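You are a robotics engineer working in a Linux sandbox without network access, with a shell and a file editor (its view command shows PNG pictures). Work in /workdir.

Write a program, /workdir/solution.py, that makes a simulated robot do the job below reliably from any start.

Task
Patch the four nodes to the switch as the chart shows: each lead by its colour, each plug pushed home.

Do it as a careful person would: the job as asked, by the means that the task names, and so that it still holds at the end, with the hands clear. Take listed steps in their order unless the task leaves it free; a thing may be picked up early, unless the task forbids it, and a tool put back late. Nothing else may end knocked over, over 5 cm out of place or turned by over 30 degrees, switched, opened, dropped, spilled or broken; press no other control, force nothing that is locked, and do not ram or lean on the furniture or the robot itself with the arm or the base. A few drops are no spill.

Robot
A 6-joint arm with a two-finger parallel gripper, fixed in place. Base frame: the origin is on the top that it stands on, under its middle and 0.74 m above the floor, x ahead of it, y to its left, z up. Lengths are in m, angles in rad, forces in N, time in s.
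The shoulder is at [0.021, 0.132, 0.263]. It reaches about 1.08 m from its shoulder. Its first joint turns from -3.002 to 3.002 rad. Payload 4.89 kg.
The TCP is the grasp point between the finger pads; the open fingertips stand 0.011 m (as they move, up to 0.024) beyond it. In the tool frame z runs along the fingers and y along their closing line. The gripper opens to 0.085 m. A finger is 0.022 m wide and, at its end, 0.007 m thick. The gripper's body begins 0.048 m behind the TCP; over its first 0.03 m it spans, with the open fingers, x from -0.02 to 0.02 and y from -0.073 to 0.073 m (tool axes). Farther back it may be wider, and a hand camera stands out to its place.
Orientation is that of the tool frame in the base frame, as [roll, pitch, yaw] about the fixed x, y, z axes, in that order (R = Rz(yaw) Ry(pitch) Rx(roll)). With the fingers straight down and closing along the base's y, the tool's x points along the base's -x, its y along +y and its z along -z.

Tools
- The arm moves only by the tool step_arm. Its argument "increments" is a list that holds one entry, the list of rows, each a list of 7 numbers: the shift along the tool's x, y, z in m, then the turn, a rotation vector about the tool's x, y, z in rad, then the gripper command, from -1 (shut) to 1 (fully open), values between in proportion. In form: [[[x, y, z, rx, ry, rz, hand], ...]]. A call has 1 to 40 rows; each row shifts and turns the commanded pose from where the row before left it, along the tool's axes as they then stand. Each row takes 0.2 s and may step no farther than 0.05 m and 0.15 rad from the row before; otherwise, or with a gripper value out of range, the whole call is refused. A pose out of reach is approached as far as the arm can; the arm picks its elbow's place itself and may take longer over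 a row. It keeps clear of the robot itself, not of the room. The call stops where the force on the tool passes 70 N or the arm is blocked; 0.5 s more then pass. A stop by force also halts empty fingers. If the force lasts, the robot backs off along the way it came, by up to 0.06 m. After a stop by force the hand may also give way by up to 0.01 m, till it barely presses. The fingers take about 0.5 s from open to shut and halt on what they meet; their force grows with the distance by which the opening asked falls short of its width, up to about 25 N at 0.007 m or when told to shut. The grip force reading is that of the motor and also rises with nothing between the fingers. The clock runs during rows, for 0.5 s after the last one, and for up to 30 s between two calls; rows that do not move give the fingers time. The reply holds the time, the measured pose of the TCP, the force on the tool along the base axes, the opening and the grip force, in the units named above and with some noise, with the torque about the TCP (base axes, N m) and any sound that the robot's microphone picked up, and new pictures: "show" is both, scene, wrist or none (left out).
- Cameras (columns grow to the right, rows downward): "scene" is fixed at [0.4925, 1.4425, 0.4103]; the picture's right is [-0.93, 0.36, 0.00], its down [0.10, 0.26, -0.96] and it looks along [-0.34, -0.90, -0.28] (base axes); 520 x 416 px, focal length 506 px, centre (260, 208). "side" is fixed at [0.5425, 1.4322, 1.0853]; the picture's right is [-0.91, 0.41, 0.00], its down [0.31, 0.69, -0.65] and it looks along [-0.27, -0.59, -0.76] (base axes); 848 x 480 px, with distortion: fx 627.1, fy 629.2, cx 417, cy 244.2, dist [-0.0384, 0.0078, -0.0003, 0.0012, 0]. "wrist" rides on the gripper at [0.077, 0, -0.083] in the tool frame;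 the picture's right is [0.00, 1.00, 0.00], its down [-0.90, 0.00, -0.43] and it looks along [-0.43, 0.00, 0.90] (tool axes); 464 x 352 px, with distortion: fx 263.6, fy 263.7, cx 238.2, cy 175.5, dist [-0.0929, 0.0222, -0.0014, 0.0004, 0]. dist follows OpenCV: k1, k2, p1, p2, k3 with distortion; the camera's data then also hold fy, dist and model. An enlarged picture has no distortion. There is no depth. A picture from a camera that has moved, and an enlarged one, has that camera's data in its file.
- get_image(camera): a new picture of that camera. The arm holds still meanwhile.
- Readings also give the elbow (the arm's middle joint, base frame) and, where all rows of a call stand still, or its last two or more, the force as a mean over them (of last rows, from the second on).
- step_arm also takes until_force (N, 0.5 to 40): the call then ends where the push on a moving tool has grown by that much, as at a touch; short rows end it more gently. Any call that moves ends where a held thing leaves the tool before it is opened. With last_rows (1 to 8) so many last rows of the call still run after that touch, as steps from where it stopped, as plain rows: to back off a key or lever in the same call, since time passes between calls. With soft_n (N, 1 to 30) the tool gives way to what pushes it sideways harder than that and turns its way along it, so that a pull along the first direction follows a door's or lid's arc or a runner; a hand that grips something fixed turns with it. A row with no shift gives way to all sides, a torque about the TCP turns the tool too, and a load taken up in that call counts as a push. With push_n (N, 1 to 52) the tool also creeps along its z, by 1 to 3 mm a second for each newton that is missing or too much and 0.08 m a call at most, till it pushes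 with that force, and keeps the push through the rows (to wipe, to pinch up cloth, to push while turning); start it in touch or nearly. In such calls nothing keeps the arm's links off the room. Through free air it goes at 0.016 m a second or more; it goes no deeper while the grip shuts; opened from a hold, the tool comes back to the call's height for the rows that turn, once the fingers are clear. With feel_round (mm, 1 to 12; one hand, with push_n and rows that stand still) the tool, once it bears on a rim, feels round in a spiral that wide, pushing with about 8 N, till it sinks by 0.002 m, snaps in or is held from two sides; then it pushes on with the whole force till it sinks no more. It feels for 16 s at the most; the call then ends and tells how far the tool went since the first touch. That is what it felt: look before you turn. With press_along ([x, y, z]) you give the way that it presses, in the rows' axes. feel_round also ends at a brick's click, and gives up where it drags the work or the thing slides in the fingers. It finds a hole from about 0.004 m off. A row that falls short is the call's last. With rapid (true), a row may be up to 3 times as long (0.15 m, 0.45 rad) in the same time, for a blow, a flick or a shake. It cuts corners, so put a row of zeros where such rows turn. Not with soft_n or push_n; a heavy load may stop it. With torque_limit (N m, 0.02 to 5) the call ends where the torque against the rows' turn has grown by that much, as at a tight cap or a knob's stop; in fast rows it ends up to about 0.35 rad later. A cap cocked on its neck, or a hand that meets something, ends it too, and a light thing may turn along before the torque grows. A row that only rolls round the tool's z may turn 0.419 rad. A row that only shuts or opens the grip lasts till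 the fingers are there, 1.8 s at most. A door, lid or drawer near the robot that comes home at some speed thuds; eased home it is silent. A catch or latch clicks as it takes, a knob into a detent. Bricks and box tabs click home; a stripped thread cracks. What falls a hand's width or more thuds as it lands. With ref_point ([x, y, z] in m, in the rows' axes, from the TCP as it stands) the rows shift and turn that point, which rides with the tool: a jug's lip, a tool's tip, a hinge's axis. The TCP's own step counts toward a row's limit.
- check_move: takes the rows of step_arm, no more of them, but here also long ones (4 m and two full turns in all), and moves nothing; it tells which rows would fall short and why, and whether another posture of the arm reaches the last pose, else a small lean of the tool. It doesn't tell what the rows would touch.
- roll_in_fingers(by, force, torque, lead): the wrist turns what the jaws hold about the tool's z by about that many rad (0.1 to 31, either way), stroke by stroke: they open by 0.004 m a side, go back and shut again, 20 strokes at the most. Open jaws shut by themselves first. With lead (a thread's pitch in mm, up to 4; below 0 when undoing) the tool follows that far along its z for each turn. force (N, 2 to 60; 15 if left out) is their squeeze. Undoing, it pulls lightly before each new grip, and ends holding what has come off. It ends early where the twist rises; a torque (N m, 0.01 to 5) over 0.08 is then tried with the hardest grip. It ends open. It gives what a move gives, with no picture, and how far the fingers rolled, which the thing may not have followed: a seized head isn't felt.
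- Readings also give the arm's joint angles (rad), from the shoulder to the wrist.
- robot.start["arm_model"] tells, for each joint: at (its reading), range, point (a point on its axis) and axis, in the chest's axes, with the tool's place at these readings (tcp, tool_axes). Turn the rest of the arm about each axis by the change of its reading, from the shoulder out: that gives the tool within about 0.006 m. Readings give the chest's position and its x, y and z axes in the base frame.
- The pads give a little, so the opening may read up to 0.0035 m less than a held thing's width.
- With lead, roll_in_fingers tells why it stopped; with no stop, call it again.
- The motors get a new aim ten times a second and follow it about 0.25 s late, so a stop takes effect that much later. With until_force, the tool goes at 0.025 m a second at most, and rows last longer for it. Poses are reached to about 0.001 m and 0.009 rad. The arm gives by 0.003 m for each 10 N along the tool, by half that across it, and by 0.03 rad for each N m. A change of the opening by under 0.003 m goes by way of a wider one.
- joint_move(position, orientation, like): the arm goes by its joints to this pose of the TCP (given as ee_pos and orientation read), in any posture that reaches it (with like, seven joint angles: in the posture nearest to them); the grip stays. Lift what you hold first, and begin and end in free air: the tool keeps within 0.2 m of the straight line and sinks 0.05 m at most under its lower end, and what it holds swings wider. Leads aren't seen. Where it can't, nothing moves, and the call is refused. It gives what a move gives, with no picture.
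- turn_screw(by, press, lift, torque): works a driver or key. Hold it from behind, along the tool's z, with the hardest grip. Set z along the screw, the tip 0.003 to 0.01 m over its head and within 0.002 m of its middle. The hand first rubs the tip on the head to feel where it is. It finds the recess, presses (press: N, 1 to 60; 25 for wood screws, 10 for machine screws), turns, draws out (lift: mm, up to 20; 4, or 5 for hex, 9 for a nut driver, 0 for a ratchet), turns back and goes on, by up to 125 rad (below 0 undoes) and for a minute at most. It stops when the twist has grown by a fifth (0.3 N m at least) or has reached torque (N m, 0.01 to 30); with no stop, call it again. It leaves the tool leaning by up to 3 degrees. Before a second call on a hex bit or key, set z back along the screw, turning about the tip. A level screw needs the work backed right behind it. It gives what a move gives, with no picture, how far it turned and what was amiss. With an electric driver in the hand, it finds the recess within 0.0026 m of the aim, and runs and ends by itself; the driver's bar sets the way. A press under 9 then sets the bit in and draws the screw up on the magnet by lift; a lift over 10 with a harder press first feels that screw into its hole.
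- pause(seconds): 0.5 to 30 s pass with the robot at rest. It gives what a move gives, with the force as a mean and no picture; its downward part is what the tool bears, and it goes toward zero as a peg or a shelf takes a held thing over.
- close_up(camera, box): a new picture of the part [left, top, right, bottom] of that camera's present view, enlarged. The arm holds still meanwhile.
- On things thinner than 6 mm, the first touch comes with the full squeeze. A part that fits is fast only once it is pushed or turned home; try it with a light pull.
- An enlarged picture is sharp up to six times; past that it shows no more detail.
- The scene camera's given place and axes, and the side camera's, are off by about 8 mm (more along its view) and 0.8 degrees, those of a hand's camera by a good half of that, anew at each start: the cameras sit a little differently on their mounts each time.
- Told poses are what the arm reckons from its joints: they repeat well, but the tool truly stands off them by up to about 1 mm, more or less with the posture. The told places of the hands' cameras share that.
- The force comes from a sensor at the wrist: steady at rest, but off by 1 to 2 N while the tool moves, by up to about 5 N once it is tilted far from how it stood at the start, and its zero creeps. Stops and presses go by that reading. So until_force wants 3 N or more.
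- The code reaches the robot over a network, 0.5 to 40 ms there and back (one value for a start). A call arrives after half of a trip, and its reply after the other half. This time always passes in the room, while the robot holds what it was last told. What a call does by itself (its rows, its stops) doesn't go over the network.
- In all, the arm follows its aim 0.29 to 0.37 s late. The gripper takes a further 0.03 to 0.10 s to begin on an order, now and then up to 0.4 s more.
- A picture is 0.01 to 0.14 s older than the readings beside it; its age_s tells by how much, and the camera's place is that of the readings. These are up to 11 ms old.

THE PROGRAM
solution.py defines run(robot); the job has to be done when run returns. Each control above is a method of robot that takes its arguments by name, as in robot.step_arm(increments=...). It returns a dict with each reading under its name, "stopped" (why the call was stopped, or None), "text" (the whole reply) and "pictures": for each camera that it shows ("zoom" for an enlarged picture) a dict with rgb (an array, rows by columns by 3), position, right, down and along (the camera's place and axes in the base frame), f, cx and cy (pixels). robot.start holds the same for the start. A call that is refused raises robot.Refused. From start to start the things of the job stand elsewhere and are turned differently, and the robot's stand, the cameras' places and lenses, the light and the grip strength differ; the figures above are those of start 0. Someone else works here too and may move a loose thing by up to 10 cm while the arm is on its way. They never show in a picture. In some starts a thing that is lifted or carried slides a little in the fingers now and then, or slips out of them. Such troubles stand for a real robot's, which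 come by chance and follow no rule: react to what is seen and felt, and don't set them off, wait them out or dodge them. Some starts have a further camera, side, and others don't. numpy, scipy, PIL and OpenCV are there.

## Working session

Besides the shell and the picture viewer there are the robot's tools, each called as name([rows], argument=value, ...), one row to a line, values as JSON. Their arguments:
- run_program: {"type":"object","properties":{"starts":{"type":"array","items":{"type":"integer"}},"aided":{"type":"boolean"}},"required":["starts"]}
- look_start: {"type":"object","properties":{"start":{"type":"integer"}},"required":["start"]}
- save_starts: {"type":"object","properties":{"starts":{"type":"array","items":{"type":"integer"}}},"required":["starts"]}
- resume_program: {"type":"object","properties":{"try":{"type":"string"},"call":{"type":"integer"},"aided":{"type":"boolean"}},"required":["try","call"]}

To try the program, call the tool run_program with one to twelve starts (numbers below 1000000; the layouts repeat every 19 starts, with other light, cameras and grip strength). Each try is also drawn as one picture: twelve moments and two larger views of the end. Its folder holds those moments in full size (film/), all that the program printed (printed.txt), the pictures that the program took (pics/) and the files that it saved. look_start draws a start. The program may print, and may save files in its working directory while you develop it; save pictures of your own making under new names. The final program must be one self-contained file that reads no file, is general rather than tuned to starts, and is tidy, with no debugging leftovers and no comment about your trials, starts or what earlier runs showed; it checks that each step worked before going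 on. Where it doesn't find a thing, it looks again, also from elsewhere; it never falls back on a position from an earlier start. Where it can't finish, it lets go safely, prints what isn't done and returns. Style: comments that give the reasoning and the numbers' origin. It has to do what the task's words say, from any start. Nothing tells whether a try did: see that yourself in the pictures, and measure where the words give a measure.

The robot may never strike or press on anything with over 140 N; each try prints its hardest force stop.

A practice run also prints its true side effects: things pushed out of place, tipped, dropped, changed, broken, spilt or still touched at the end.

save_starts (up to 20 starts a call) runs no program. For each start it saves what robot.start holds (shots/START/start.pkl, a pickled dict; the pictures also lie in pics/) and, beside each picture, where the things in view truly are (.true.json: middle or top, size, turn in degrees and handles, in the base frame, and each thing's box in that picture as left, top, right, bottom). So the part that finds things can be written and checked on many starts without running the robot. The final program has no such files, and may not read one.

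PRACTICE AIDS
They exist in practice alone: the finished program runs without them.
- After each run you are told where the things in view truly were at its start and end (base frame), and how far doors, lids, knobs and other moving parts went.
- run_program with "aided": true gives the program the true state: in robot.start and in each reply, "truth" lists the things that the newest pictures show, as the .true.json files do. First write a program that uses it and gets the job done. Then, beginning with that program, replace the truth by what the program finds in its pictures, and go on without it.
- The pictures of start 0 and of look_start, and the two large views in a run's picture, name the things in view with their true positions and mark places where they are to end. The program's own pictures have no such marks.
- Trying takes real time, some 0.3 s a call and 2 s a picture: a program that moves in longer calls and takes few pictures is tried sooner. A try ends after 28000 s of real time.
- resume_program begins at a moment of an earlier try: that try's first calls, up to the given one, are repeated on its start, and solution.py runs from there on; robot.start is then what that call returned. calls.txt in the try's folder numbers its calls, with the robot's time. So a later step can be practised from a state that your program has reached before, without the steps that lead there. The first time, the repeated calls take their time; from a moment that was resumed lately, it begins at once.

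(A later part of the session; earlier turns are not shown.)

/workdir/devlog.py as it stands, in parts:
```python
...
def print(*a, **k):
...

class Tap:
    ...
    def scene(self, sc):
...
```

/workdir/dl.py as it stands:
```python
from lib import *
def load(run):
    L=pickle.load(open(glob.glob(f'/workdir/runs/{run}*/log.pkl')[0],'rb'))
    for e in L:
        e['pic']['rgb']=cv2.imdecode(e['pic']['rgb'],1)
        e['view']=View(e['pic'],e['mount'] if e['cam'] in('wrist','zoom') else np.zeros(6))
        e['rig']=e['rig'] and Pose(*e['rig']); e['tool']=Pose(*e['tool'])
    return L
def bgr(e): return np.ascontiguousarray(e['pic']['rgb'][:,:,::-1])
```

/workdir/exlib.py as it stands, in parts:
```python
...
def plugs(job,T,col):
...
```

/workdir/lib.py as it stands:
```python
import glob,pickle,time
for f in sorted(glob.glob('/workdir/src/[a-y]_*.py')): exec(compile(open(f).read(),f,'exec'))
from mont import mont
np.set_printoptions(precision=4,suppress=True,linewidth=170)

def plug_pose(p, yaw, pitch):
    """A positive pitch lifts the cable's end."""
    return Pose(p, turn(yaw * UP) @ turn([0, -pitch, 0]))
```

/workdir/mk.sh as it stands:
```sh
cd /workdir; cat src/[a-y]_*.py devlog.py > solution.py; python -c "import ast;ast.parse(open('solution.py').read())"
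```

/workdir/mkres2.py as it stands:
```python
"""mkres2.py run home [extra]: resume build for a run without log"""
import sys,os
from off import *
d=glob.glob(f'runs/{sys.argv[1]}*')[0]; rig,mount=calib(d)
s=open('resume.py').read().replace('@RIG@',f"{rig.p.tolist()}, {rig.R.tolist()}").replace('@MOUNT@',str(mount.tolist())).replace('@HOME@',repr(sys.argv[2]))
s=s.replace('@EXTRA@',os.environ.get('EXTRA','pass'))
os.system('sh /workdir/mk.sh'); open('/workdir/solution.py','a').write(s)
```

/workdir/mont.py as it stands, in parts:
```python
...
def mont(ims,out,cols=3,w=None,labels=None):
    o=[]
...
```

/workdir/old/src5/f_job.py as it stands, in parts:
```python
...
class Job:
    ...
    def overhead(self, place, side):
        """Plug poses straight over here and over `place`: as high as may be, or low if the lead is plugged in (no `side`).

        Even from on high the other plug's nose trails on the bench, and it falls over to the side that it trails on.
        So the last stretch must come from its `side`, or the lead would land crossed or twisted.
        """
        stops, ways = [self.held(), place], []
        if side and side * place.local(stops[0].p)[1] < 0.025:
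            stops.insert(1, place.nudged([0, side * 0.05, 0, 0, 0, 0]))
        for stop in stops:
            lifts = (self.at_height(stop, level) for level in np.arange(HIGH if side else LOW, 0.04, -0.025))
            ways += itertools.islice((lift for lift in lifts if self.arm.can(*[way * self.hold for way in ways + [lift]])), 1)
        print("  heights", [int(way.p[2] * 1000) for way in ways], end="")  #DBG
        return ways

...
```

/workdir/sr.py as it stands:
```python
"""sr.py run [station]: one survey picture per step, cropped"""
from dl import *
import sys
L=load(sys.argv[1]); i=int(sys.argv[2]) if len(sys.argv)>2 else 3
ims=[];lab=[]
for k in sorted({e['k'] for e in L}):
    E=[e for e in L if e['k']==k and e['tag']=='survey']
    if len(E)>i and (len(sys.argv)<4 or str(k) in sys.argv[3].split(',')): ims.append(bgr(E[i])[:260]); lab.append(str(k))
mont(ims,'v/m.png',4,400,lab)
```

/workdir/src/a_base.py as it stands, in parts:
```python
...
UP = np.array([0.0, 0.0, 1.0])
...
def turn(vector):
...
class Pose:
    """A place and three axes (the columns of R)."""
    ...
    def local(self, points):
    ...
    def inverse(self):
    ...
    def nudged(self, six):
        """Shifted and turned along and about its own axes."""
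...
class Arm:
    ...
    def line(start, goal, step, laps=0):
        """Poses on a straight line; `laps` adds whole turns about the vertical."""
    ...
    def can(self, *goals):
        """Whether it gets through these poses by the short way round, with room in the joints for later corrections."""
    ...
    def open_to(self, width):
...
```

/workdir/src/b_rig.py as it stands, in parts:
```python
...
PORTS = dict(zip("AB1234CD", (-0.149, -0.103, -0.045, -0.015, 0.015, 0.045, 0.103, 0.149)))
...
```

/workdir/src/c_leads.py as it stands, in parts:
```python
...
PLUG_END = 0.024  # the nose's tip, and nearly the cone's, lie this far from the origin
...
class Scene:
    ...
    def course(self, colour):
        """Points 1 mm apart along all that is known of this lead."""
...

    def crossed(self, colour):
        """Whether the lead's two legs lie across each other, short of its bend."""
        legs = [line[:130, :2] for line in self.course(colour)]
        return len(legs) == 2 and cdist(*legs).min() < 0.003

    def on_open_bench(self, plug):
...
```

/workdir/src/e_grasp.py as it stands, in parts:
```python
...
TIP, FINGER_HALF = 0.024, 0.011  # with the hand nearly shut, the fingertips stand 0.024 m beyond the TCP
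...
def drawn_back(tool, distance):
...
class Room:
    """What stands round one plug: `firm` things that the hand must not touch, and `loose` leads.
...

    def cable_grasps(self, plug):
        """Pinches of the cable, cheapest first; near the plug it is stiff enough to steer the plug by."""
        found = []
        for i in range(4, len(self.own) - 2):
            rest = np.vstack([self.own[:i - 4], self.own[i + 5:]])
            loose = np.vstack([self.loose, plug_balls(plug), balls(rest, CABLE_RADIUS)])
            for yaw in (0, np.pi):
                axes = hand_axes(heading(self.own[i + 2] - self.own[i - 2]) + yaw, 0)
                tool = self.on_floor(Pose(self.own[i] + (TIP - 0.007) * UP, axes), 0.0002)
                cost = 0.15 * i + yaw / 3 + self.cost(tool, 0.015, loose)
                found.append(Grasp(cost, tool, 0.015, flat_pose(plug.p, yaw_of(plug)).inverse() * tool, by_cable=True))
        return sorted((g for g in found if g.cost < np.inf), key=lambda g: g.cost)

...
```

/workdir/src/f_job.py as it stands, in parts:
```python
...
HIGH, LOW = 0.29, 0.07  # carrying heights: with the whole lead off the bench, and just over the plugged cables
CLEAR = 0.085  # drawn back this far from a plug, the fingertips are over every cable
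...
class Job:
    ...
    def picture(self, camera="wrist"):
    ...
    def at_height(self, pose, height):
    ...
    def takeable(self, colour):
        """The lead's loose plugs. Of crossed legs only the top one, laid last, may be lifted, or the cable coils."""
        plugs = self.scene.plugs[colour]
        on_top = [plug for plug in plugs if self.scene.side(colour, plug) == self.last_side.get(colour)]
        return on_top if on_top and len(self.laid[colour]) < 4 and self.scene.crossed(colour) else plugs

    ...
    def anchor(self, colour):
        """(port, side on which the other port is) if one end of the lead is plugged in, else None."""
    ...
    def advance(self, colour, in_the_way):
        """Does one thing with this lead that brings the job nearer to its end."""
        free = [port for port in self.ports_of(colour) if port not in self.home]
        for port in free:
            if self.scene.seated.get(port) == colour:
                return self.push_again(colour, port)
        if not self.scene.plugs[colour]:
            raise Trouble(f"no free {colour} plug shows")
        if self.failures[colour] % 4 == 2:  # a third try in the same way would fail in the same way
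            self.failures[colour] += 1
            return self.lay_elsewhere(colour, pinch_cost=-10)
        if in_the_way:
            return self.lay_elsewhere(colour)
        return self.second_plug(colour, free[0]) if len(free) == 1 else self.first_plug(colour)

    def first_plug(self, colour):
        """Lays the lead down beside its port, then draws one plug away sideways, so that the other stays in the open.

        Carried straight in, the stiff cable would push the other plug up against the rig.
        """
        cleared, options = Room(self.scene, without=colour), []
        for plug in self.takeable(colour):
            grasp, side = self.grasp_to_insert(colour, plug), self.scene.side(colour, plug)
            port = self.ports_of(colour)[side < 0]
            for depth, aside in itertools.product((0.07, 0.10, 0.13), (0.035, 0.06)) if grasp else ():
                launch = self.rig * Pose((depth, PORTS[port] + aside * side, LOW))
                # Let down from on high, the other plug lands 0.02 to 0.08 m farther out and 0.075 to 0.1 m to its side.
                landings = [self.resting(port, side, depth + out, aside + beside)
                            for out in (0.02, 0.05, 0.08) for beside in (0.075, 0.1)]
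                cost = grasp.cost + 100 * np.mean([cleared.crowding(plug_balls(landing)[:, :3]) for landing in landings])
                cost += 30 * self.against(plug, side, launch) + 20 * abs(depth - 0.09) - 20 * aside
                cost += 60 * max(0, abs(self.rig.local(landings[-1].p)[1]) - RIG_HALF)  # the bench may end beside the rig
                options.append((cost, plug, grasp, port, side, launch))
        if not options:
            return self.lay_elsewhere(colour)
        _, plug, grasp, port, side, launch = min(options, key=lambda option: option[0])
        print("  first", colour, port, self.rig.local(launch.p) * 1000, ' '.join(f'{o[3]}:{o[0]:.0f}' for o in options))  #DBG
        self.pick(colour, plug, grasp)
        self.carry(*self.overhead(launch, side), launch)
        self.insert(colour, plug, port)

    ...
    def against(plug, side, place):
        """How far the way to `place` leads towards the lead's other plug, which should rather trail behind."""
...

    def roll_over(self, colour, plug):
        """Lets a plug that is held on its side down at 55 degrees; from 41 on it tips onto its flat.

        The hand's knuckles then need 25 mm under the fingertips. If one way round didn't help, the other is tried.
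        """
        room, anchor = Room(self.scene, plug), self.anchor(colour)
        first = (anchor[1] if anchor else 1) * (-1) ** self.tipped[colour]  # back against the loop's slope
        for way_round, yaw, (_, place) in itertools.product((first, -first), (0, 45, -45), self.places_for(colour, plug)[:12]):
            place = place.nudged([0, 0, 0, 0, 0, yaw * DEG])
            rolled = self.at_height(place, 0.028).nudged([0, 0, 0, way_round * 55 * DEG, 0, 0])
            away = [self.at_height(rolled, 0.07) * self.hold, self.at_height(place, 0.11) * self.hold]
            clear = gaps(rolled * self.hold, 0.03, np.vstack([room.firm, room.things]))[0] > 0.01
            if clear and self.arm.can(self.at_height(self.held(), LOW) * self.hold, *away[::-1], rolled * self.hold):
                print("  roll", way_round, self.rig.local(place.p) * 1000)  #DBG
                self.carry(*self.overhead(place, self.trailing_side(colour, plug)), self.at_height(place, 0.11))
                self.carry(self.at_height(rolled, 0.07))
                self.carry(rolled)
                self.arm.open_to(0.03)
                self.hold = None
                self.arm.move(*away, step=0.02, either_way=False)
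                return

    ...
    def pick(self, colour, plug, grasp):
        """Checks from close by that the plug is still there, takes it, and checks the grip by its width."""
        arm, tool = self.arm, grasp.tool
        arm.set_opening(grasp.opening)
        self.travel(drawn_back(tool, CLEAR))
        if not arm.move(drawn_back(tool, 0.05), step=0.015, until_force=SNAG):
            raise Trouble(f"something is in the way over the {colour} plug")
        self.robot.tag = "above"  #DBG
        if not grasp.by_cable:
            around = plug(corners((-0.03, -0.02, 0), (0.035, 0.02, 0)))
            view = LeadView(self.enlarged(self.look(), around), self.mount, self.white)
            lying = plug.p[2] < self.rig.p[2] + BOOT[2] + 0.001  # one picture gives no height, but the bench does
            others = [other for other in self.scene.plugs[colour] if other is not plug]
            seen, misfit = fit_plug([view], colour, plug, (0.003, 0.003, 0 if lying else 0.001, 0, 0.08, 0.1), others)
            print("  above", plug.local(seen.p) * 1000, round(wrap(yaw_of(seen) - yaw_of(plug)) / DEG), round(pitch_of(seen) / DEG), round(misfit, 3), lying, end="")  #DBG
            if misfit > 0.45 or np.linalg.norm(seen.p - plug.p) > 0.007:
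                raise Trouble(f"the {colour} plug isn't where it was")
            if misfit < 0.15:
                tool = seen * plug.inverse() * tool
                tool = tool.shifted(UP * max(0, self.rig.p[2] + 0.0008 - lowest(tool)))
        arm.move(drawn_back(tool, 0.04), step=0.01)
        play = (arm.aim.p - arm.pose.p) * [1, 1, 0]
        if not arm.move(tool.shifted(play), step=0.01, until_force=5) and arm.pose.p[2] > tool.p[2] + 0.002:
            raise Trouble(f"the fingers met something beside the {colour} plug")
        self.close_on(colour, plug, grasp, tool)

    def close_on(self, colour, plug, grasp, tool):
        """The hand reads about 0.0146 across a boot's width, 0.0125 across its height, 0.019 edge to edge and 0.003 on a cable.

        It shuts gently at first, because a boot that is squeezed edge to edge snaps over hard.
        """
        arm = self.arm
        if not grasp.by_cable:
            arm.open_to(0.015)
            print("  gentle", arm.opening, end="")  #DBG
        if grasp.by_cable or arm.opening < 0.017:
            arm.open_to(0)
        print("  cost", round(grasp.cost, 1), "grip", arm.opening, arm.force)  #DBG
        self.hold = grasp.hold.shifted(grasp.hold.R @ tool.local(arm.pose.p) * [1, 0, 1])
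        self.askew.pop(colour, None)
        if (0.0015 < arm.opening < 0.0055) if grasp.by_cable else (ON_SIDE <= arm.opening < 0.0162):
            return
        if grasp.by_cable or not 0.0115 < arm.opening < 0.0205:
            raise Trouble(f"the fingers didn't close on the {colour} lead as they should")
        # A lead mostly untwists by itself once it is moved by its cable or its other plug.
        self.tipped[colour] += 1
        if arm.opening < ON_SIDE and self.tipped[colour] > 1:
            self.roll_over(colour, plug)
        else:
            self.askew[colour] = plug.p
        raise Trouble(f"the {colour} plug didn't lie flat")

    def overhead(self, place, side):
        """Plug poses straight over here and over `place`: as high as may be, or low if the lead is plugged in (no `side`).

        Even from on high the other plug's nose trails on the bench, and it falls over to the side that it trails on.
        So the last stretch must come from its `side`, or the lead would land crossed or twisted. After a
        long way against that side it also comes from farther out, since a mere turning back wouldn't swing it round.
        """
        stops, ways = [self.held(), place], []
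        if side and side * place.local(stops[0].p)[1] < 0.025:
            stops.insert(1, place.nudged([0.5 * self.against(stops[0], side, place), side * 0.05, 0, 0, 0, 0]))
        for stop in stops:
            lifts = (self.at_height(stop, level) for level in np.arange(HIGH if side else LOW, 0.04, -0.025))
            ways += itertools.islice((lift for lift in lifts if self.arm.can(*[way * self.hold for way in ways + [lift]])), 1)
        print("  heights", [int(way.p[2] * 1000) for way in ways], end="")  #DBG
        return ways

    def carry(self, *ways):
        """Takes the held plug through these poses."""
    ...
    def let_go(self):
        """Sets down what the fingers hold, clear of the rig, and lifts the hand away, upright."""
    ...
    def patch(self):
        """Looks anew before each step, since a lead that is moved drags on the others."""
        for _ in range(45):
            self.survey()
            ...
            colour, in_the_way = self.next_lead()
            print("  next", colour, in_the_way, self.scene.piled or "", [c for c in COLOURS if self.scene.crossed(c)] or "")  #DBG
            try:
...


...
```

View /workdir/v/m.png

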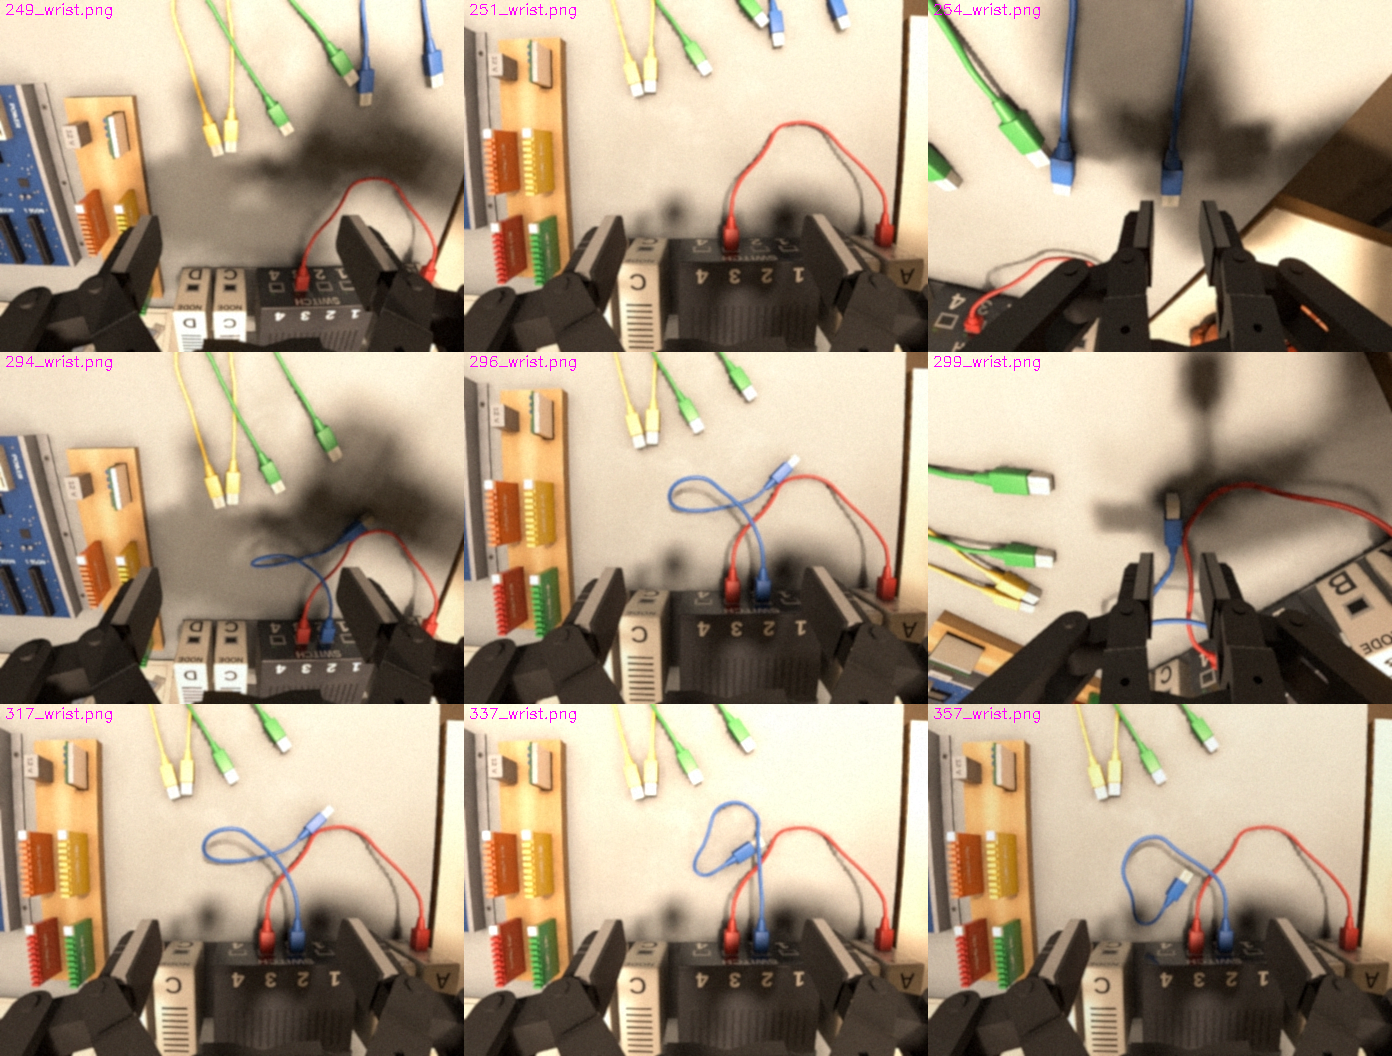

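```bash
cd /workdir && mkdir -p old/src6 && cp src/*.py old/src6/ && python - <<'EOF'
p='src/f_job.py'; s=open(p).read()
def rep(a,b):
    global s
    assert s.count(a)==1,(s.count(a),a); s=s.replace(a,b)
rep('''                launch = self.rig * Pose((depth, PORTS[port] + aside * side, LOW))
''','''                launch = self.rig * Pose((depth, PORTS[port] + aside * side, LOW))
                # After a long way straight towards the other plug, that one no longer swings round and lands crossed.
                if self.against(plug, side, launch) > 0.065 + launch.local(plug.p)[0] / 2 + 0.02 * len(self.laid[colour]):
                    continue
''')
rep('''or the lead would land crossed or twisted. After a
        long way against that side it also comes from farther out, since a mere turning back wouldn't swing it round.
''','''or the lead would land crossed or twisted.
''')
rep('''place.nudged([0.5 * self.against(stops[0], side, place), side * 0.05, 0, 0, 0, 0])''','''place.nudged([0, side * 0.05, 0, 0, 0, 0])''')
rep('''        It shuts gently at first, because a boot that is squeezed edge to edge snaps over hard.
''','''        It shuts gently, in the smallest steps that it can make, because a boot that is struck aslant
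        or squeezed edge to edge snaps over hard.
''')
rep('''        if not grasp.by_cable:
            arm.open_to(0.015)
            print(''','''        if not grasp.by_cable:
            for width in np.linspace(grasp.opening, 0.015, 1 + int((grasp.opening - 0.015) / 0.00305))[1:]:
                arm.open_to(width)
            print(''')
open(p,'w').write(s)
EOF
grep -n "^BOOT\|^CABLE_\|^PLUG_END\|^PORT_HEIGHT" src/*.py; sed -n 1,60p src/c_leads.py
```

```text
src/b_rig.py:48:PORT_HEIGHT = 0.042
src/c_leads.py:7:BOOT = np.array([0.0114, 0.00695, 0.006])  # half sizes
src/c_leads.py:8:PLUG_END = 0.024  # the nose's tip, and nearly the cone's, lie this far from the origin
src/c_leads.py:9:CABLE_RADIUS, CABLE_LENGTH = 0.0018, 0.27
src/c_leads.py:22:BOOT_SHAPE = np.vstack([corners(-half, half) for half in BOOT - 0.0006 * (1 - np.eye(3))])


# ---------------------------------------------------------------- the leads
# A plug's frame: origin in the middle of the coloured boot, x towards the cable, z up.
# Sizes are measured from enlarged hand-camera pictures.

BOOT = np.array([0.0114, 0.00695, 0.006])  # half sizes
PLUG_END = 0.024  # the nose's tip, and nearly the cone's, lie this far from the origin
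CABLE_RADIUS, CABLE_LENGTH = 0.0018, 0.27


def corners(low, high):
    return np.array(np.meshgrid(*zip(low, high))).reshape(3, -1).T


def ring(x, radius):
    angles = np.arange(12) * np.pi / 6
    return np.column_stack([np.full(12, x), radius * np.cos(angles), radius * np.sin(angles)])


# The boot's edges are rounded; they are drawn as 0.6 mm bevels.
BOOT_SHAPE = np.vstack([corners(-half, half) for half in BOOT - 0.0006 * (1 - np.eye(3))])
CONE_SHAPE = np.vstack([ring(BOOT[0], 0.0047), ring(0.0232, 0.003)])
STUB_SHAPE = np.vstack([ring(0.02, CABLE_RADIUS), ring(0.05, CABLE_RADIUS)])
NOSE_SHAPE = corners((-PLUG_END, -0.00585, -0.004), (-BOOT[0], 0.00585, 0.004))
# The left pad and its links in the tool's frame, with the hand wide open.
OPEN_FINGER = (corners((-0.012, 0.0415, -0.03), (0.0115, 0.053, 0.0115)),
               corners((-0.015, 0.0415, -0.06), (0.014, 0.075, -0.024)))


def seat(rig, port, short=0.0):
    """The pose of a plug that is home in this port, or `short` of it."""
    return rig * Pose(port_place(port) + (BOOT[0] + short, 0, 0))


def yaw_of(pose):
    return heading(pose.R[:, 0])


def pitch_of(pose):
    return np.arcsin(np.clip(pose.R[2, 0], -1, 1))


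def outside(outline, pixels):
    """How far the pixels lie outside the convex hull of `outline`; negative inside."""
    hull = outline[cv2.convexHull(outline.astype(np.float32), returnPoints=False).ravel()]
    edges = np.roll(hull, -1, 0) - hull
    normals = edges[:, ::-1] * [1, -1] / (np.linalg.norm(edges, axis=1, keepdims=True) + 1e-9)
    return (pixels @ normals.T - (hull * normals).sum(1)).max(1)


class LeadView(View):
    """A hand-camera picture that also tells how much of each pixel each colour covers.

    `open_hand` is the tool's pose if the fingers stand wide open; they then hide part of the bench.
    `slack` (degrees) widens the hues, for a plug that lies in the deep shade between the fingers.
    """

    def __init__(self, picture, mount, white, open_hand=None, slack=0):
        super().__init__(picture, mount)
```

```bash
cd /workdir && python mkres2.py 028_start579 A3 && tail -12 solution.py | cut -c1-200
```

```text
# ---- development only: picks up the state of a logged run
def run(robot):
    robot = Tap(robot); job = Job(robot); robot.job = job
    job.rig = Pose([0.08791941696516682, 0.7400759419450225, 0.00014830551091094343], [[0.9999999856164045, -0.00016960893443240953, 0.0], [0.00016960893443240953, 0.9999999856164045, 0.0], [0.0, 0.0,
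    job.wanted = dict(zip('A3B1C4D2', ['red'] * 2 + ['green'] * 2 + ['yellow'] * 2 + ['blue'] * 2))
    try:
        pass
        job.patch()
    except Trouble as t: print('Stopped:', t)
    finally: robot.dump()
    print('home', sorted(job.home))
```

resume_program(try="028_start579", call=221, aided=true)

```text
start 579: the program ran to its end; ended at 1175 s after 334 calls; force stops 0; side effects: none; picture: runs/031_start579/film.png
truly, at the start (base frame, m): red patch lead middle [0.262, 0.765, 0.003]; red patch plug middle [0.168, 0.762, 0.006], turned 79.0 degrees; red patch plug middle [0.176, 0.804, 0.006], turned 79.0 degrees; green patch lead middle [0.226, 0.62, 0.003]; green patch plug middle [0.135, 0.599, 0.006], turned 90.0 degrees; green patch plug middle [0.135, 0.642, 0.006], turned 90.0 degrees; yellow patch lead middle [0.28, 0.859, 0.003]; yellow patch plug middle [0.187, 0.849, 0.006], turned 83.0 degrees; yellow patch plug middle [0.192, 0.892, 0.006], turned 83.0 degrees; blue patch lead middle [0.313, 0.687, 0.003]; blue patch plug middle [0.222, 0.663, 0.006], turned 92.0 degrees; blue patch plug middle [0.221, 0.706, 0.006], turned 92.0 degrees; orange t-shirt middle [0.127, 0.393, 0.03], its own corners (two of the hem, then the upper outer ends) [[0.162, 0.382, 0.002], [0.152, 0.324, 0.002], [0.171, 0.361, 0.023], [0.092, 0.393, 0.002]], the middle of its top edge [0.093, 0.329, 0.002], 21% lying open
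truly, at the end (base frame, m): red patch lead middle [0.178, 0.671, 0.021]; red patch plug middle [0.1, 0.591, 0.042], turned 91.0 degrees; red patch plug middle [0.099, 0.754, 0.042], turned 87.0 degrees; green patch lead middle [0.187, 0.665, 0.022]; green patch plug middle [0.099, 0.637, 0.042], turned 90.0 degrees; green patch plug middle [0.1, 0.695, 0.043], turned 90.0 degrees; yellow patch lead middle [0.188, 0.813, 0.024]; yellow patch plug middle [0.1, 0.785, 0.042], turned 90.0 degrees; yellow patch plug middle [0.1, 0.843, 0.042], turned 90.0 degrees; blue patch lead middle [0.179, 0.806, 0.023]; blue patch plug middle [0.099, 0.726, 0.042], turned 93.0 degrees; blue patch plug middle [0.1, 0.888, 0.042], turned 87.0 degrees; patch rig middle [0.038, 0.74, 0.04], turned 90.0 degrees; yellow node module middle [0.178, 0.955, 0.031], turned 90.0 degrees; green node module middle [0.083, 0.955, 0.031], turned 90.0 degrees; orange node module middle [0.178, 0.997, 0.031], turned 90.0 degrees
home ['1', '2', '3', '4', 'A', 'B', 'C', 'D']
```

```bash
cd /workdir && cut -c1-220 runs/031_start579/details.txt | grep -v "hover\|push" | head -50; python sr.py 031_start579
```

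```text
  skip 0.1 0.17 0.19
S0 #14 A3 y(190,102,6,-3°) y(185,121,6,17°) g(205,53,6,36°) g(257,-8,6,43°) b(261,-106,6,24°) b(241,-36,6,9°)
  next blue False {('green', 'yellow')} 
  first blue 2 [70. 45. 70.] 2:5 2:5 2:8 2:12
  above [-0.5  0.   0. ] -2 2 0.048 True  gentle 0.0155  cost 0.0 grip 0.0148 [0.1 0.3 1.8]
S1 #59 A32 y(190,102,6,-3°) y(186,121,6,17°) g(196,72,6,24°) g(257,-8,6,43°) b(187,34,6,-92°)
  next blue False {('green', 'yellow'), ('blue', 'red')} 
  above [-2.5 -0.1  0. ] 1 13 0.201 True  gentle 0.0148  cost 0.0 grip 0.0144 [1.2 0.6 1.2]
S2 #102 A32D y(190,102,6,-3°) y(186,121,6,16°) g(195,73,6,22°) g(257,-8,6,42°)
  next green True {('green', 'yellow'), ('blue', 'red')} 
  lay green [257.5  -8.5   6. ] [240.  -12.5   6. ] 0.2 False
  above [-1.1  0.1  0. ] 0 4 0.045 True  gentle 0.0144  cost 0.0 grip 0.0144 [ 0.  -0.2  1.8]
  heights [290, 290, 290]  skip 0.1 0.17 0.19
S3 #131 A32D y(190,102,6,-3°) y(185,121,6,17°) g(280,50,6,-23°) g(242,-15,6,-16°)
  next yellow False {('blue', 'red')} 
  lay yellow [185.1 121.    6. ] [190.  132.5   6. ] 4.7 True
  cost 0.6 grip 0.0032 [0.4 0.  1. ]
  heights [90, 290, 290]  skip 0.1 0.17 0.19
S4 #155 A32D y(220,53,6,20°) y(191,131,6,6°) g(280,50,6,-23°) g(242,-15,6,-16°)
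  next yellow False {('blue', 'red')} 
  first yellow 4 [100.  80.  70.] 4:3 4:10 4:3 4:10 4:4 4:10 C:8 C:8 C:5 C:6 C:5 C:5
  above [-1.5 -0.4  0. ] 0 1 0.032 True  gentle 0.0153  cost 0.0 grip 0.0144 [-0.2 -0.1  1.7]
  skip 0.1 0.17 0.19
S5 #204 A342D y(141,167,6,-70°) g(280,50,6,-23°) g(242,-15,6,-16°)
  next yellow False {('yellow', 'blue'), ('blue', 'red')} 
  above [-0.   0.1  0. ] 0 -2 0.075 True  gentle 0.0155  cost 0.0 grip 0.0144 [ 1.7 -0.2  1.5]
  skip 0.1 0.17 0.19
S6 #253 A34C2D g(280,50,6,-23°) g(242,-15,6,-16°)
  next green False {('yellow', 'blue'), ('blue', 'red')} 
  first green B [130. -68.  70.] 1:4 1:6 1:4 1:6 1:5 1:6 B:6 B:7 B:3 B:5 B:1 B:2
  above [-1.1 -0.6  0. ] 0 5 0.034 True  gentle 0.0153  cost 0.0 grip 0.0144 [0.6 0.5 2.2]
  rig lost [-0.3 -1.2  0. ]
S7 #293 A34CB2D g(181,21,6,-92°)
  next green False {('yellow', 'blue'), ('green', 'red'), ('blue', 'red')} 
  above [-1.2  0.4  0. ] 0 4 0.038 True  gentle 0.0153  cost 0.0 grip 0.0144 [1.  0.3 1. ]
S8 #334 A34CB12D 
home ['1', '2', '3', '4', 'A', 'B', 'C', 'D']
```

```bash
cd /workdir && python - <<'EOF'
p='src/f_job.py'; s=open(p).read()
a='''                # After a long way straight towards the other plug, that one no longer swings round and lands crossed.
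                if self.against(plug, side, launch) > 0.065 + launch.local(plug.p)[0] / 2 + 0.02 * len(self.laid[colour]):
'''
b='''                # After 0.1 m towards the other plug, that one no longer swings back to its side and lands crossed.
                if self.against(plug, side, launch) > 0.07 + 0.01 * len(self.laid[colour]):
'''
assert a in s; open(p,'w').write(s.replace(a,b))
EOF
sh mk.sh; for r in 027_start394 026_start128 021_start128; do ls -d runs/$r* 2>/dev/null; done; grep -h "^S" runs/027_start394/details.txt | cut -c1-200 | head -8;  grep -h "^S" runs/021_start128/details.txt | cut -c1-200 | head -8; python - <<'EOF'
import glob
d='runs/022_start203'
C=[int(l.split()[0]) for l in open(d+'/calls.txt') if l.split()[-1] in('get_image','close_up')]
P=sorted(int(f.split('/')[-1].split('_')[0]) for f in glob.glob(d+'/pics/*.png')); P=[p for p in P if p>0]
print([(c,p) for c,p in zip(C,P) if 160<c<300])
EOF
```

```text
runs/027_start394
runs/021_start128
S0 #27  r(85,65,6,-8°) r(79,22,6,-7°) y(114,106,6,11°) y(105,148,6,11°) g(97,-158,6,-1°) g(99,-115,6,-1°) b(149,-51,6,1°) b(148,-7,6,1°)
S2 #89 3 r(56,67,6,-72°) y(114,105,6,11°) y(104,147,6,11°) g(213,-178,6,25°) g(191,-107,6,7°) b(149,-51,6,1°) b(148,-7,6,1°)
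S3 #127 A3 y(114,106,6,11°) y(105,148,6,11°) g(192,-107,6,7°) g(213,-178,6,25°) b(149,-7,6,0°) b(150,-52,6,2°)
S5 #190 A3D y(185,98,6,4°) y(171,136,6,4°) g(192,-106,6,7°) g(213,-178,6,25°) b(162,-1,6,60°)
S6 #226 A32D y(185,98,6,4°) y(171,136,6,4°) g(192,-106,6,7°) g(213,-178,6,25°)
S7 #268 A3C2D y(110,-24,6,62°) g(191,-106,6,7°) g(212,-177,6,25°)
S8 #309 A34C2D g(213,-177,6,25°) g(192,-106,6,8°)
S9 #352 A34C12D g(159,-179,6,84°)
S0 #27  r(79,23,6,-7°) r(85,66,6,-8°) y(114,106,6,12°) y(105,148,6,11°) g(99,-114,6,-1°) g(98,-157,6,-1°) b(149,-7,6,1°) b(149,-50,6,1°)
S2 #88 3 r(57,69,6,-73°) y(114,106,6,12°) y(104,148,6,12°) g(190,-106,6,7°) g(212,-178,6,25°) b(149,-50,6,1°) b(149,-7,6,2°)
S3 #126 A3 y(114,106,6,12°) y(104,148,6,11°) g(190,-106,6,7°) g(212,-178,6,25°) b(149,-7,6,1°) b(153,-59,6,7°)
S5 #189 A3D y(187,99,6,1°) y(176,135,6,3°) g(190,-106,6,7°) g(212,-177,6,25°) b(162,-1,6,60°)
S6 #229 A32D y(182,97,6,1°) y(176,134,6,3°) g(189,-108,6,7°) g(210,-179,6,24°)
S7 #273 A342D y(105,163,6,-59°) g(191,-106,6,7°) g(212,-177,6,24°)
S8 #316 A34C2D g(191,-106,6,7°) g(212,-178,6,25°)
S9 #359 A34C12D g(141,-173,6,76°)
[(162, 187), (164, 189), (166, 191), (168, 194), (181, 209), (183, 211), (185, 213), (187, 215), (190, 219), (191, 220), (199, 229), (200, 230), (222, 253), (224, 255), (226, 257), (228, 259), (231, 263), (232, 264), (240, 272), (241, 273), (258, 292), (259, 293), (274, 309), (275, 310), (297, 333), (299, 335)]
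```

```bash
cd /workdir && python - <<'EOF'
import cv2,glob
from mont import mont
from dl import *
ims=[];lab=[]
L=load('027_start394')
for k in (2,3):
    E=[e for e in L if e['k']==k and e['tag']=='survey']; ims.append(bgr(E[3])); lab.append(f'394 S{k}')
for n in (191,215,259,335): 
    ims.append(cv2.imread(glob.glob(f'runs/022_start203/pics/{n:03d}_*.png')[0])); lab.append(f'203 {n}')
mont(ims,'v/m.png',3,464,lab)
EOF
```

```text
(no output)
```

View /workdir/v/m.png

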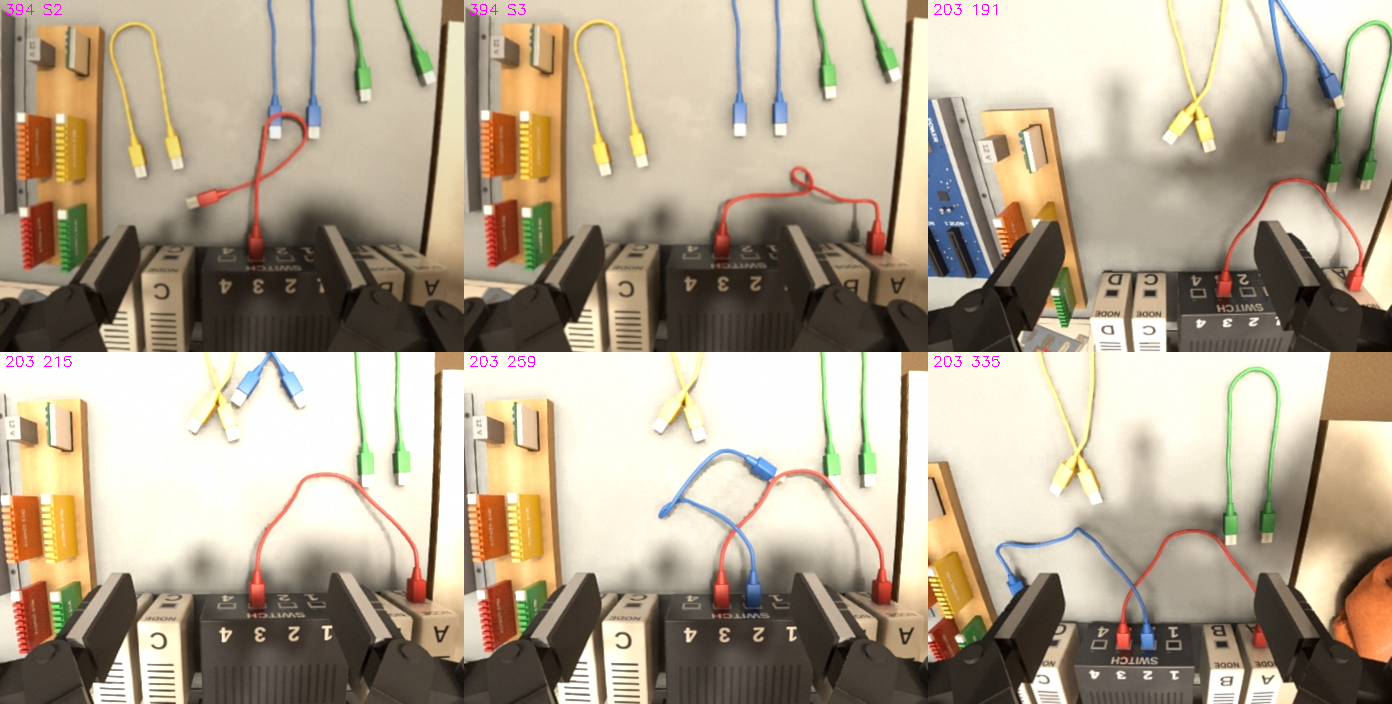

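```bash
cd /workdir && cp src/f_job.py old/src6/f_job_prevent.py && python - <<'EOF'
def edit(p,*pairs):
    s=open(p).read()
    for a,b in pairs:
        assert s.count(a)==1,(s.count(a),a); s=s.replace(a,b)
    open(p,'w').write(s)
edit('src/c_leads.py',('''    def crossed(self, colour):
        """Whether the lead's two legs lie across each other, short of its bend."""
        legs = [line[:130, :2] for line in self.course(colour)]
        return len(legs) == 2 and cdist(*legs).min() < 0.003
''','''    def crossing(self, colour):
        """How far behind its first loose plug's nose the lead's legs cross, short of its bend; 0 if they don't."""
        legs = [line[:130, :2] for line in self.course(colour)]
        apart = cdist(*legs).min(1) if len(legs) == 2 else [1]
        return 0.016 + 0.001 * np.argmin(apart) if min(apart) < 0.003 else 0
'''))
edit('src/e_grasp.py',('''    def cable_grasps(self, plug):
        """Pinches of the cable, cheapest first; near the plug it is stiff enough to steer the plug by."""
        found = []
        for i in range(4, len(self.own) - 2):
''','''    def cable_grasps(self, plug, beyond=0.0):
        """Pinches of the cable, `beyond` the nose or more and cheapest first; near the plug it steers the plug best."""
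        found = []
        for i in range(max(4, round((beyond - 2 * PLUG_END) / 0.004)), len(self.own) - 2):
'''))
edit('src/f_job.py',('''self.scene.crossed(colour) else plugs''','''self.scene.crossing(colour) else plugs'''),
('''if self.scene.crossed(c)]''','''if self.scene.crossing(c)]'''),
('''        if self.failures[colour] % 4 == 2:  # a third''','''        if self.anchor(colour) and self.scene.crossing(colour) and self.uncross(colour):
            return
        if self.failures[colour] % 4 == 2:  # a third'''),
('''    def roll_over(self, colour, plug):''','''    def uncross(self, colour):
        """Draws a free leg back out from under the plugged one; lifted over it, the lead would coil.

        The hand stays low and opens the loop by 2 rad. False if that isn't called for or can't be done.
        """
        plug, (port, side) = self.scene.plugs[colour][0], self.anchor(colour)
        if side * (self.rig.local(plug.p)[1] - PORTS[port]) > 0.02 or len(self.laid[colour]) > 5:
            return False
        for grasp in Room(self.scene, plug).cable_grasps(plug, self.scene.crossing(colour) + 0.025):
            drawn = Pose(self.rig((0.15, PORTS[port] + side * 0.06, TIP + 0.015)), turn(-2 * side * UP) @ grasp.tool.R)
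            ways = [self.at_height(grasp.tool, TIP + 0.015), drawn]
            if self.arm.can(drawn_back(grasp.tool, CLEAR), grasp.tool, *ways):
                print("  uncross", self.scene.crossing(colour), self.rig.local(grasp.tool.p) * 1000, grasp.cost)  #DBG
                self.laid[colour].append(drawn.p)
                self.pick(colour, plug, grasp)
                self.carry(*[way * self.hold.inverse() for way in ways])
                self.robot.tag = "uncross"; self.picture()  #DBG
                self.let_go()
                return True
        return False

    def roll_over(self, colour, plug):'''))
EOF
grep -n "crossed(" src/*.py; python mkres2.py 028_start579 A32
```

```text
(no output)
```

resume_program(try="028_start579", call=263, aided=true)

```text
start 579: the program ran to its end; ended at 1331 s after 374 calls; force stops 0; side effects: none; picture: runs/032_start579/film.png
truly, at the start (base frame, m): red patch lead middle [0.262, 0.765, 0.003]; red patch plug middle [0.168, 0.762, 0.006], turned 79.0 degrees; red patch plug middle [0.176, 0.804, 0.006], turned 79.0 degrees; green patch lead middle [0.226, 0.62, 0.003]; green patch plug middle [0.135, 0.599, 0.006], turned 90.0 degrees; green patch plug middle [0.135, 0.642, 0.006], turned 90.0 degrees; yellow patch lead middle [0.28, 0.859, 0.003]; yellow patch plug middle [0.187, 0.849, 0.006], turned 83.0 degrees; yellow patch plug middle [0.192, 0.892, 0.006], turned 83.0 degrees; blue patch lead middle [0.313, 0.687, 0.003]; blue patch plug middle [0.222, 0.663, 0.006], turned 92.0 degrees; blue patch plug middle [0.221, 0.706, 0.006], turned 92.0 degrees; orange t-shirt middle [0.127, 0.393, 0.03], its own corners (two of the hem, then the upper outer ends) [[0.162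, 0.382, 0.002], [0.152, 0.324, 0.002], [0.171, 0.361, 0.023], [0.092, 0.393, 0.002]], the middle of its top edge [0.093, 0.329, 0.002], 21% lying open
truly, at the end (base frame, m): red patch lead middle [0.178, 0.671, 0.021]; red patch plug middle [0.1, 0.591, 0.042], turned 91.0 degrees; red patch plug middle [0.099, 0.754, 0.042], turned 87.0 degrees; green patch lead middle [0.186, 0.664, 0.022]; green patch plug middle [0.099, 0.637, 0.042], turned 90.0 degrees; green patch plug middle [0.1, 0.695, 0.042], turned 90.0 degrees; yellow patch lead middle [0.189, 0.811, 0.029]; yellow patch plug middle [0.099, 0.785, 0.042], turned 89.0 degrees; yellow patch plug middle [0.099, 0.843, 0.042], turned 90.0 degrees; blue patch lead middle [0.166, 0.8, 0.035]; blue patch plug middle [0.102, 0.726, 0.042], turned 93.0 degrees; blue patch plug middle [0.101, 0.888, 0.042], turned -93.0 degrees; patch rig middle [0.038, 0.74, 0.04], turned 90.0 degrees; yellow node module middle [0.178, 0.955, 0.031], turned 90.0 degrees; green node module middle [0.083, 0.955, 0.031], turned 90.0 degrees; patch chart middle [-0.108, 0.758, 0.13], turned 87.0 degrees
the blue plug didn't lie flat; looking again
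the fingers didn't close on the blue lead as they should; looking again
the blue plug didn't lie flat; looking again
the blue plug didn't lie flat; looking again
home ['1', '2', '3', '4', 'A', 'B', 'C', 'D']
```

```bash
cd /workdir && cut -c1-200 runs/032_start579/details.txt | grep -v "skip 0.1 0.17 0.19$" | head -40; python - <<'EOF'
from dl import *
from mont import mont
L=load('032_start579'); ims=[];lab=[]
for k in range(9):
    E=[e for e in L if e['k']==k and e['tag']=='uncross']
    if E: ims.append(bgr(E[0])); lab.append(f'unc {k}')
    E=[e for e in L if e['k']==k and e['tag']=='survey']
    if len(E)>3: ims.append(bgr(E[3])); lab.append(f'S{k}')
mont(ims,'v/m.png',4,400,lab)
EOF
```

```text
S0 #8 A32 y(190,102,6,-3°) y(185,121,6,16°) g(204,55,6,37°) g(236,6,6,33°) b(212,17,10,-179°)
  next blue False {('blue', 'red'), ('green', 'yellow')} 
  above [ 1.3  0.4 -0. ] -2 -19 0.275 False  gentle 0.0144  cost 2.4 grip 0.0127 [1.6 0.6 0.7]
the blue plug didn't lie flat; looking again
   [19 stop: stopped in row 2: the force on the tool changed by as much as was aske]
S1 #29 A32 y(190,102,6,-3°) y(185,122,6,16°) g(204,55,6,38°) g(236,6,6,33°) b(212,17,10,-173°)
  next blue False {('blue', 'red'), ('green', 'yellow')} 
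  lay blue [212.3  16.5   9.6] [ 60. 125.   6.] 40.4 True
  cost 36.4 grip 0.0 [1.1 0.5 1.4]
the fingers didn't close on the blue lead as they should; looking again
S2 #50 A32 y(190,102,6,-3°) y(185,122,6,16°) g(204,55,6,38°) g(236,6,6,32°) b(210,12,6,-168°)
  next blue False {('blue', 'red'), ('green', 'yellow')} 
  lay blue [209.6  11.9   6. ] [60. 65.  6.] 12.7 False
  above [-2.3  1.1  0. ] 0 -19 0.189 True  gentle 0.0148  cost 12.7 grip 0.0125 [1.4 0.2 0.5]
  roll 1 [90. 95.  6.]
  heights [70, 70]the blue plug didn't lie flat; looking again
S3 #74 A32 y(190,102,6,-3°) y(185,122,6,16°) g(204,55,6,37°) g(244,-2,6,39°) b(132,135,6,-59°)
  next blue False {('blue', 'red'), ('green', 'yellow')} 
  above [-0.9 -0.3  0. ] 0 -17 0.157 True  gentle 0.0148  cost 0.0 grip 0.0125 [0.8 0.6 0.9]
  roll -1 [60. 95.  6.]
  heights [70, 70]the blue plug didn't lie flat; looking again
S4 #96 A32 y(190,102,6,-3°) y(185,122,6,16°) g(204,55,6,38°) g(244,-2,6,39°) b(42,126,10,-50°)
  next blue False {('blue', 'red'), ('green', 'yellow')} 
  above [-0.   0.2 -1.5] -1 -8 0.026 False  gentle 0.0144  cost 0.0 grip 0.0144 [-0.2 -0.2  0.9]
  hover D [-6.7 -0.9 -5.2] -9.8 0.135 across 0.3
  push 13/-0 11/2 9/4 7/2 6/6 5/8 5/9 4/12 1/10 True [ 1.3 -0.1 -0.3] pull -5.5 0.4
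S5 #138 A32D y(190,102,6,-3°) y(185,122,6,16°) g(205,55,6,38°) g(244,-2,6,39°)
  next green True {('blue', 'red'), ('green', 'yellow')} 
  lay green [244.5  -1.8   6. ] [240.   -2.5   6. ] 0.0 False
  above [-1.4  0.2  0. ] 0 4 0.029 True  gentle 0.0153  cost 0.0 grip 0.0144 [0.4 0.1 2. ]
S6 #166 A32D y(190,102,6,-3°) y(185,121,6,17°) g(243,-1,6,-15°) g(279,63,6,-22°)
  next yellow False {('blue', 'red')} 
  lay yellow [185.  121.3   6. ] [190.  132.5   6. ] 6.1 True
  cost 0.6 grip 0.0032 [0.5 0.  1.8]
S7 #190 A32D y(239,39,10,34°) y(195,128,6,15°) g(243,-1,6,-16°) g(279,63,6,-22°)
  next yellow False {('blue', 'red'), ('yellow', 'green')} 
  first yellow 4 [100.  80.  70.] 4:3 4:9 4:3 4:9 4:3 4:9 C:8 C:6 C:5
  above [-0.8 -0.1 -1.1] 0 10 0.066 False  gentle 0.0144  cost 0.0 grip 0.0144 [0.6 0.2 0.7]
  heights [290, 190, 290]  hover 4 [-1.8  0.3 -0.8] -1.0 0.031 across 0.5
  push 14/0 11/1 9/5 7/4 7/5 6/7 5/10 5/11 3/12 0/10 True [0.4 0.4 0.8] pull -4.7 0.3
```

View /workdir/v/m.png

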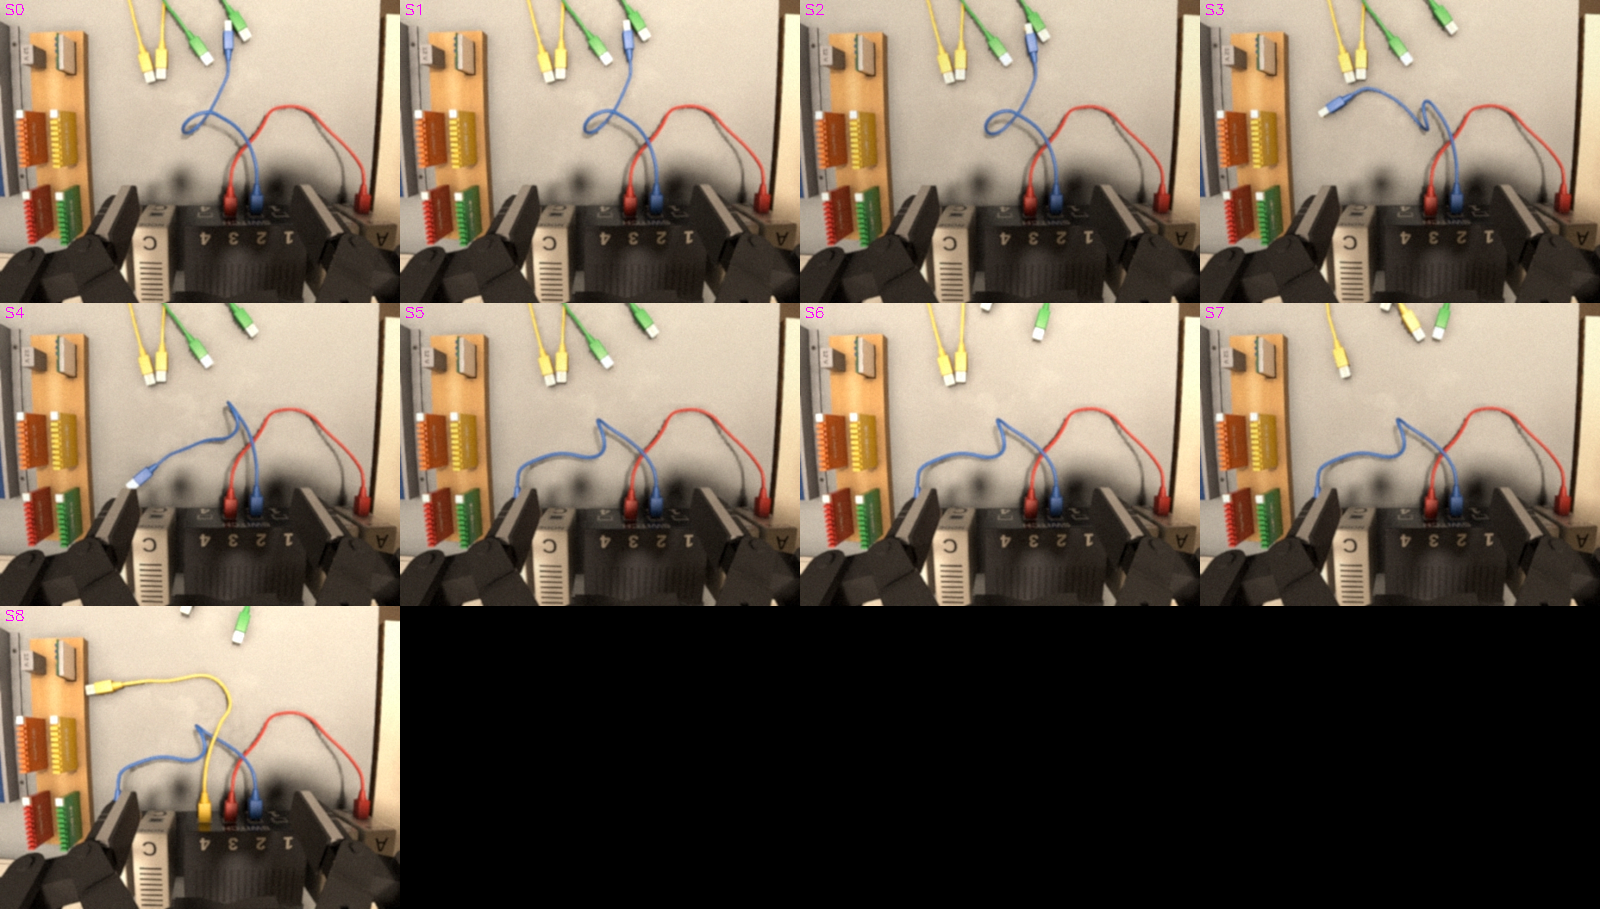

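```bash
cd /workdir && cat mkres.py; EXTRA="job.undone = lambda: [c for c in Job.undone(job) if c == 'red']" python mkres.py 027_start394 89; tail -9 solution.py | cut -c1-150
```

```text
import sys,pickle,glob,os
run,n=sys.argv[1],int(sys.argv[2]); L=pickle.load(open(glob.glob(f'/workdir/runs/{run}*/log.pkl')[0],'rb'))
e=[e for e in L if e['n']<=n][-1]
s=open('/workdir/resume.py').read().replace('@RIG@',f"{e['rig'][0].tolist()}, {e['rig'][1].tolist()}").replace('@MOUNT@',str(e['mount'].tolist())).replace('@HOME@',repr(sorted(e['home'])))
s=s.replace('@ROLL@',os.environ.get('ROLL','1')).replace('@EXTRA@',os.environ.get('EXTRA','pass'))
os.system('sh /workdir/mk.sh'); open('/workdir/solution.py','a').write(s)
    robot = Tap(robot); job = Job(robot); robot.job = job
    job.rig = Pose([0.07532386273860439, 0.7428739964844114, 8.676490951300621e-05], [[0.9992076199628359, -0.03980115837767826, 0.0], [0.039801158377
    job.wanted = dict(zip('A3B1C4D2', ['red'] * 2 + ['green'] * 2 + ['yellow'] * 2 + ['blue'] * 2))
    try:
        job.undone = lambda: [c for c in Job.undone(job) if c == 'red']
        job.patch()
    except Trouble as t: print('Stopped:', t)
    finally: robot.dump()
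    print('home', sorted(job.home))
```

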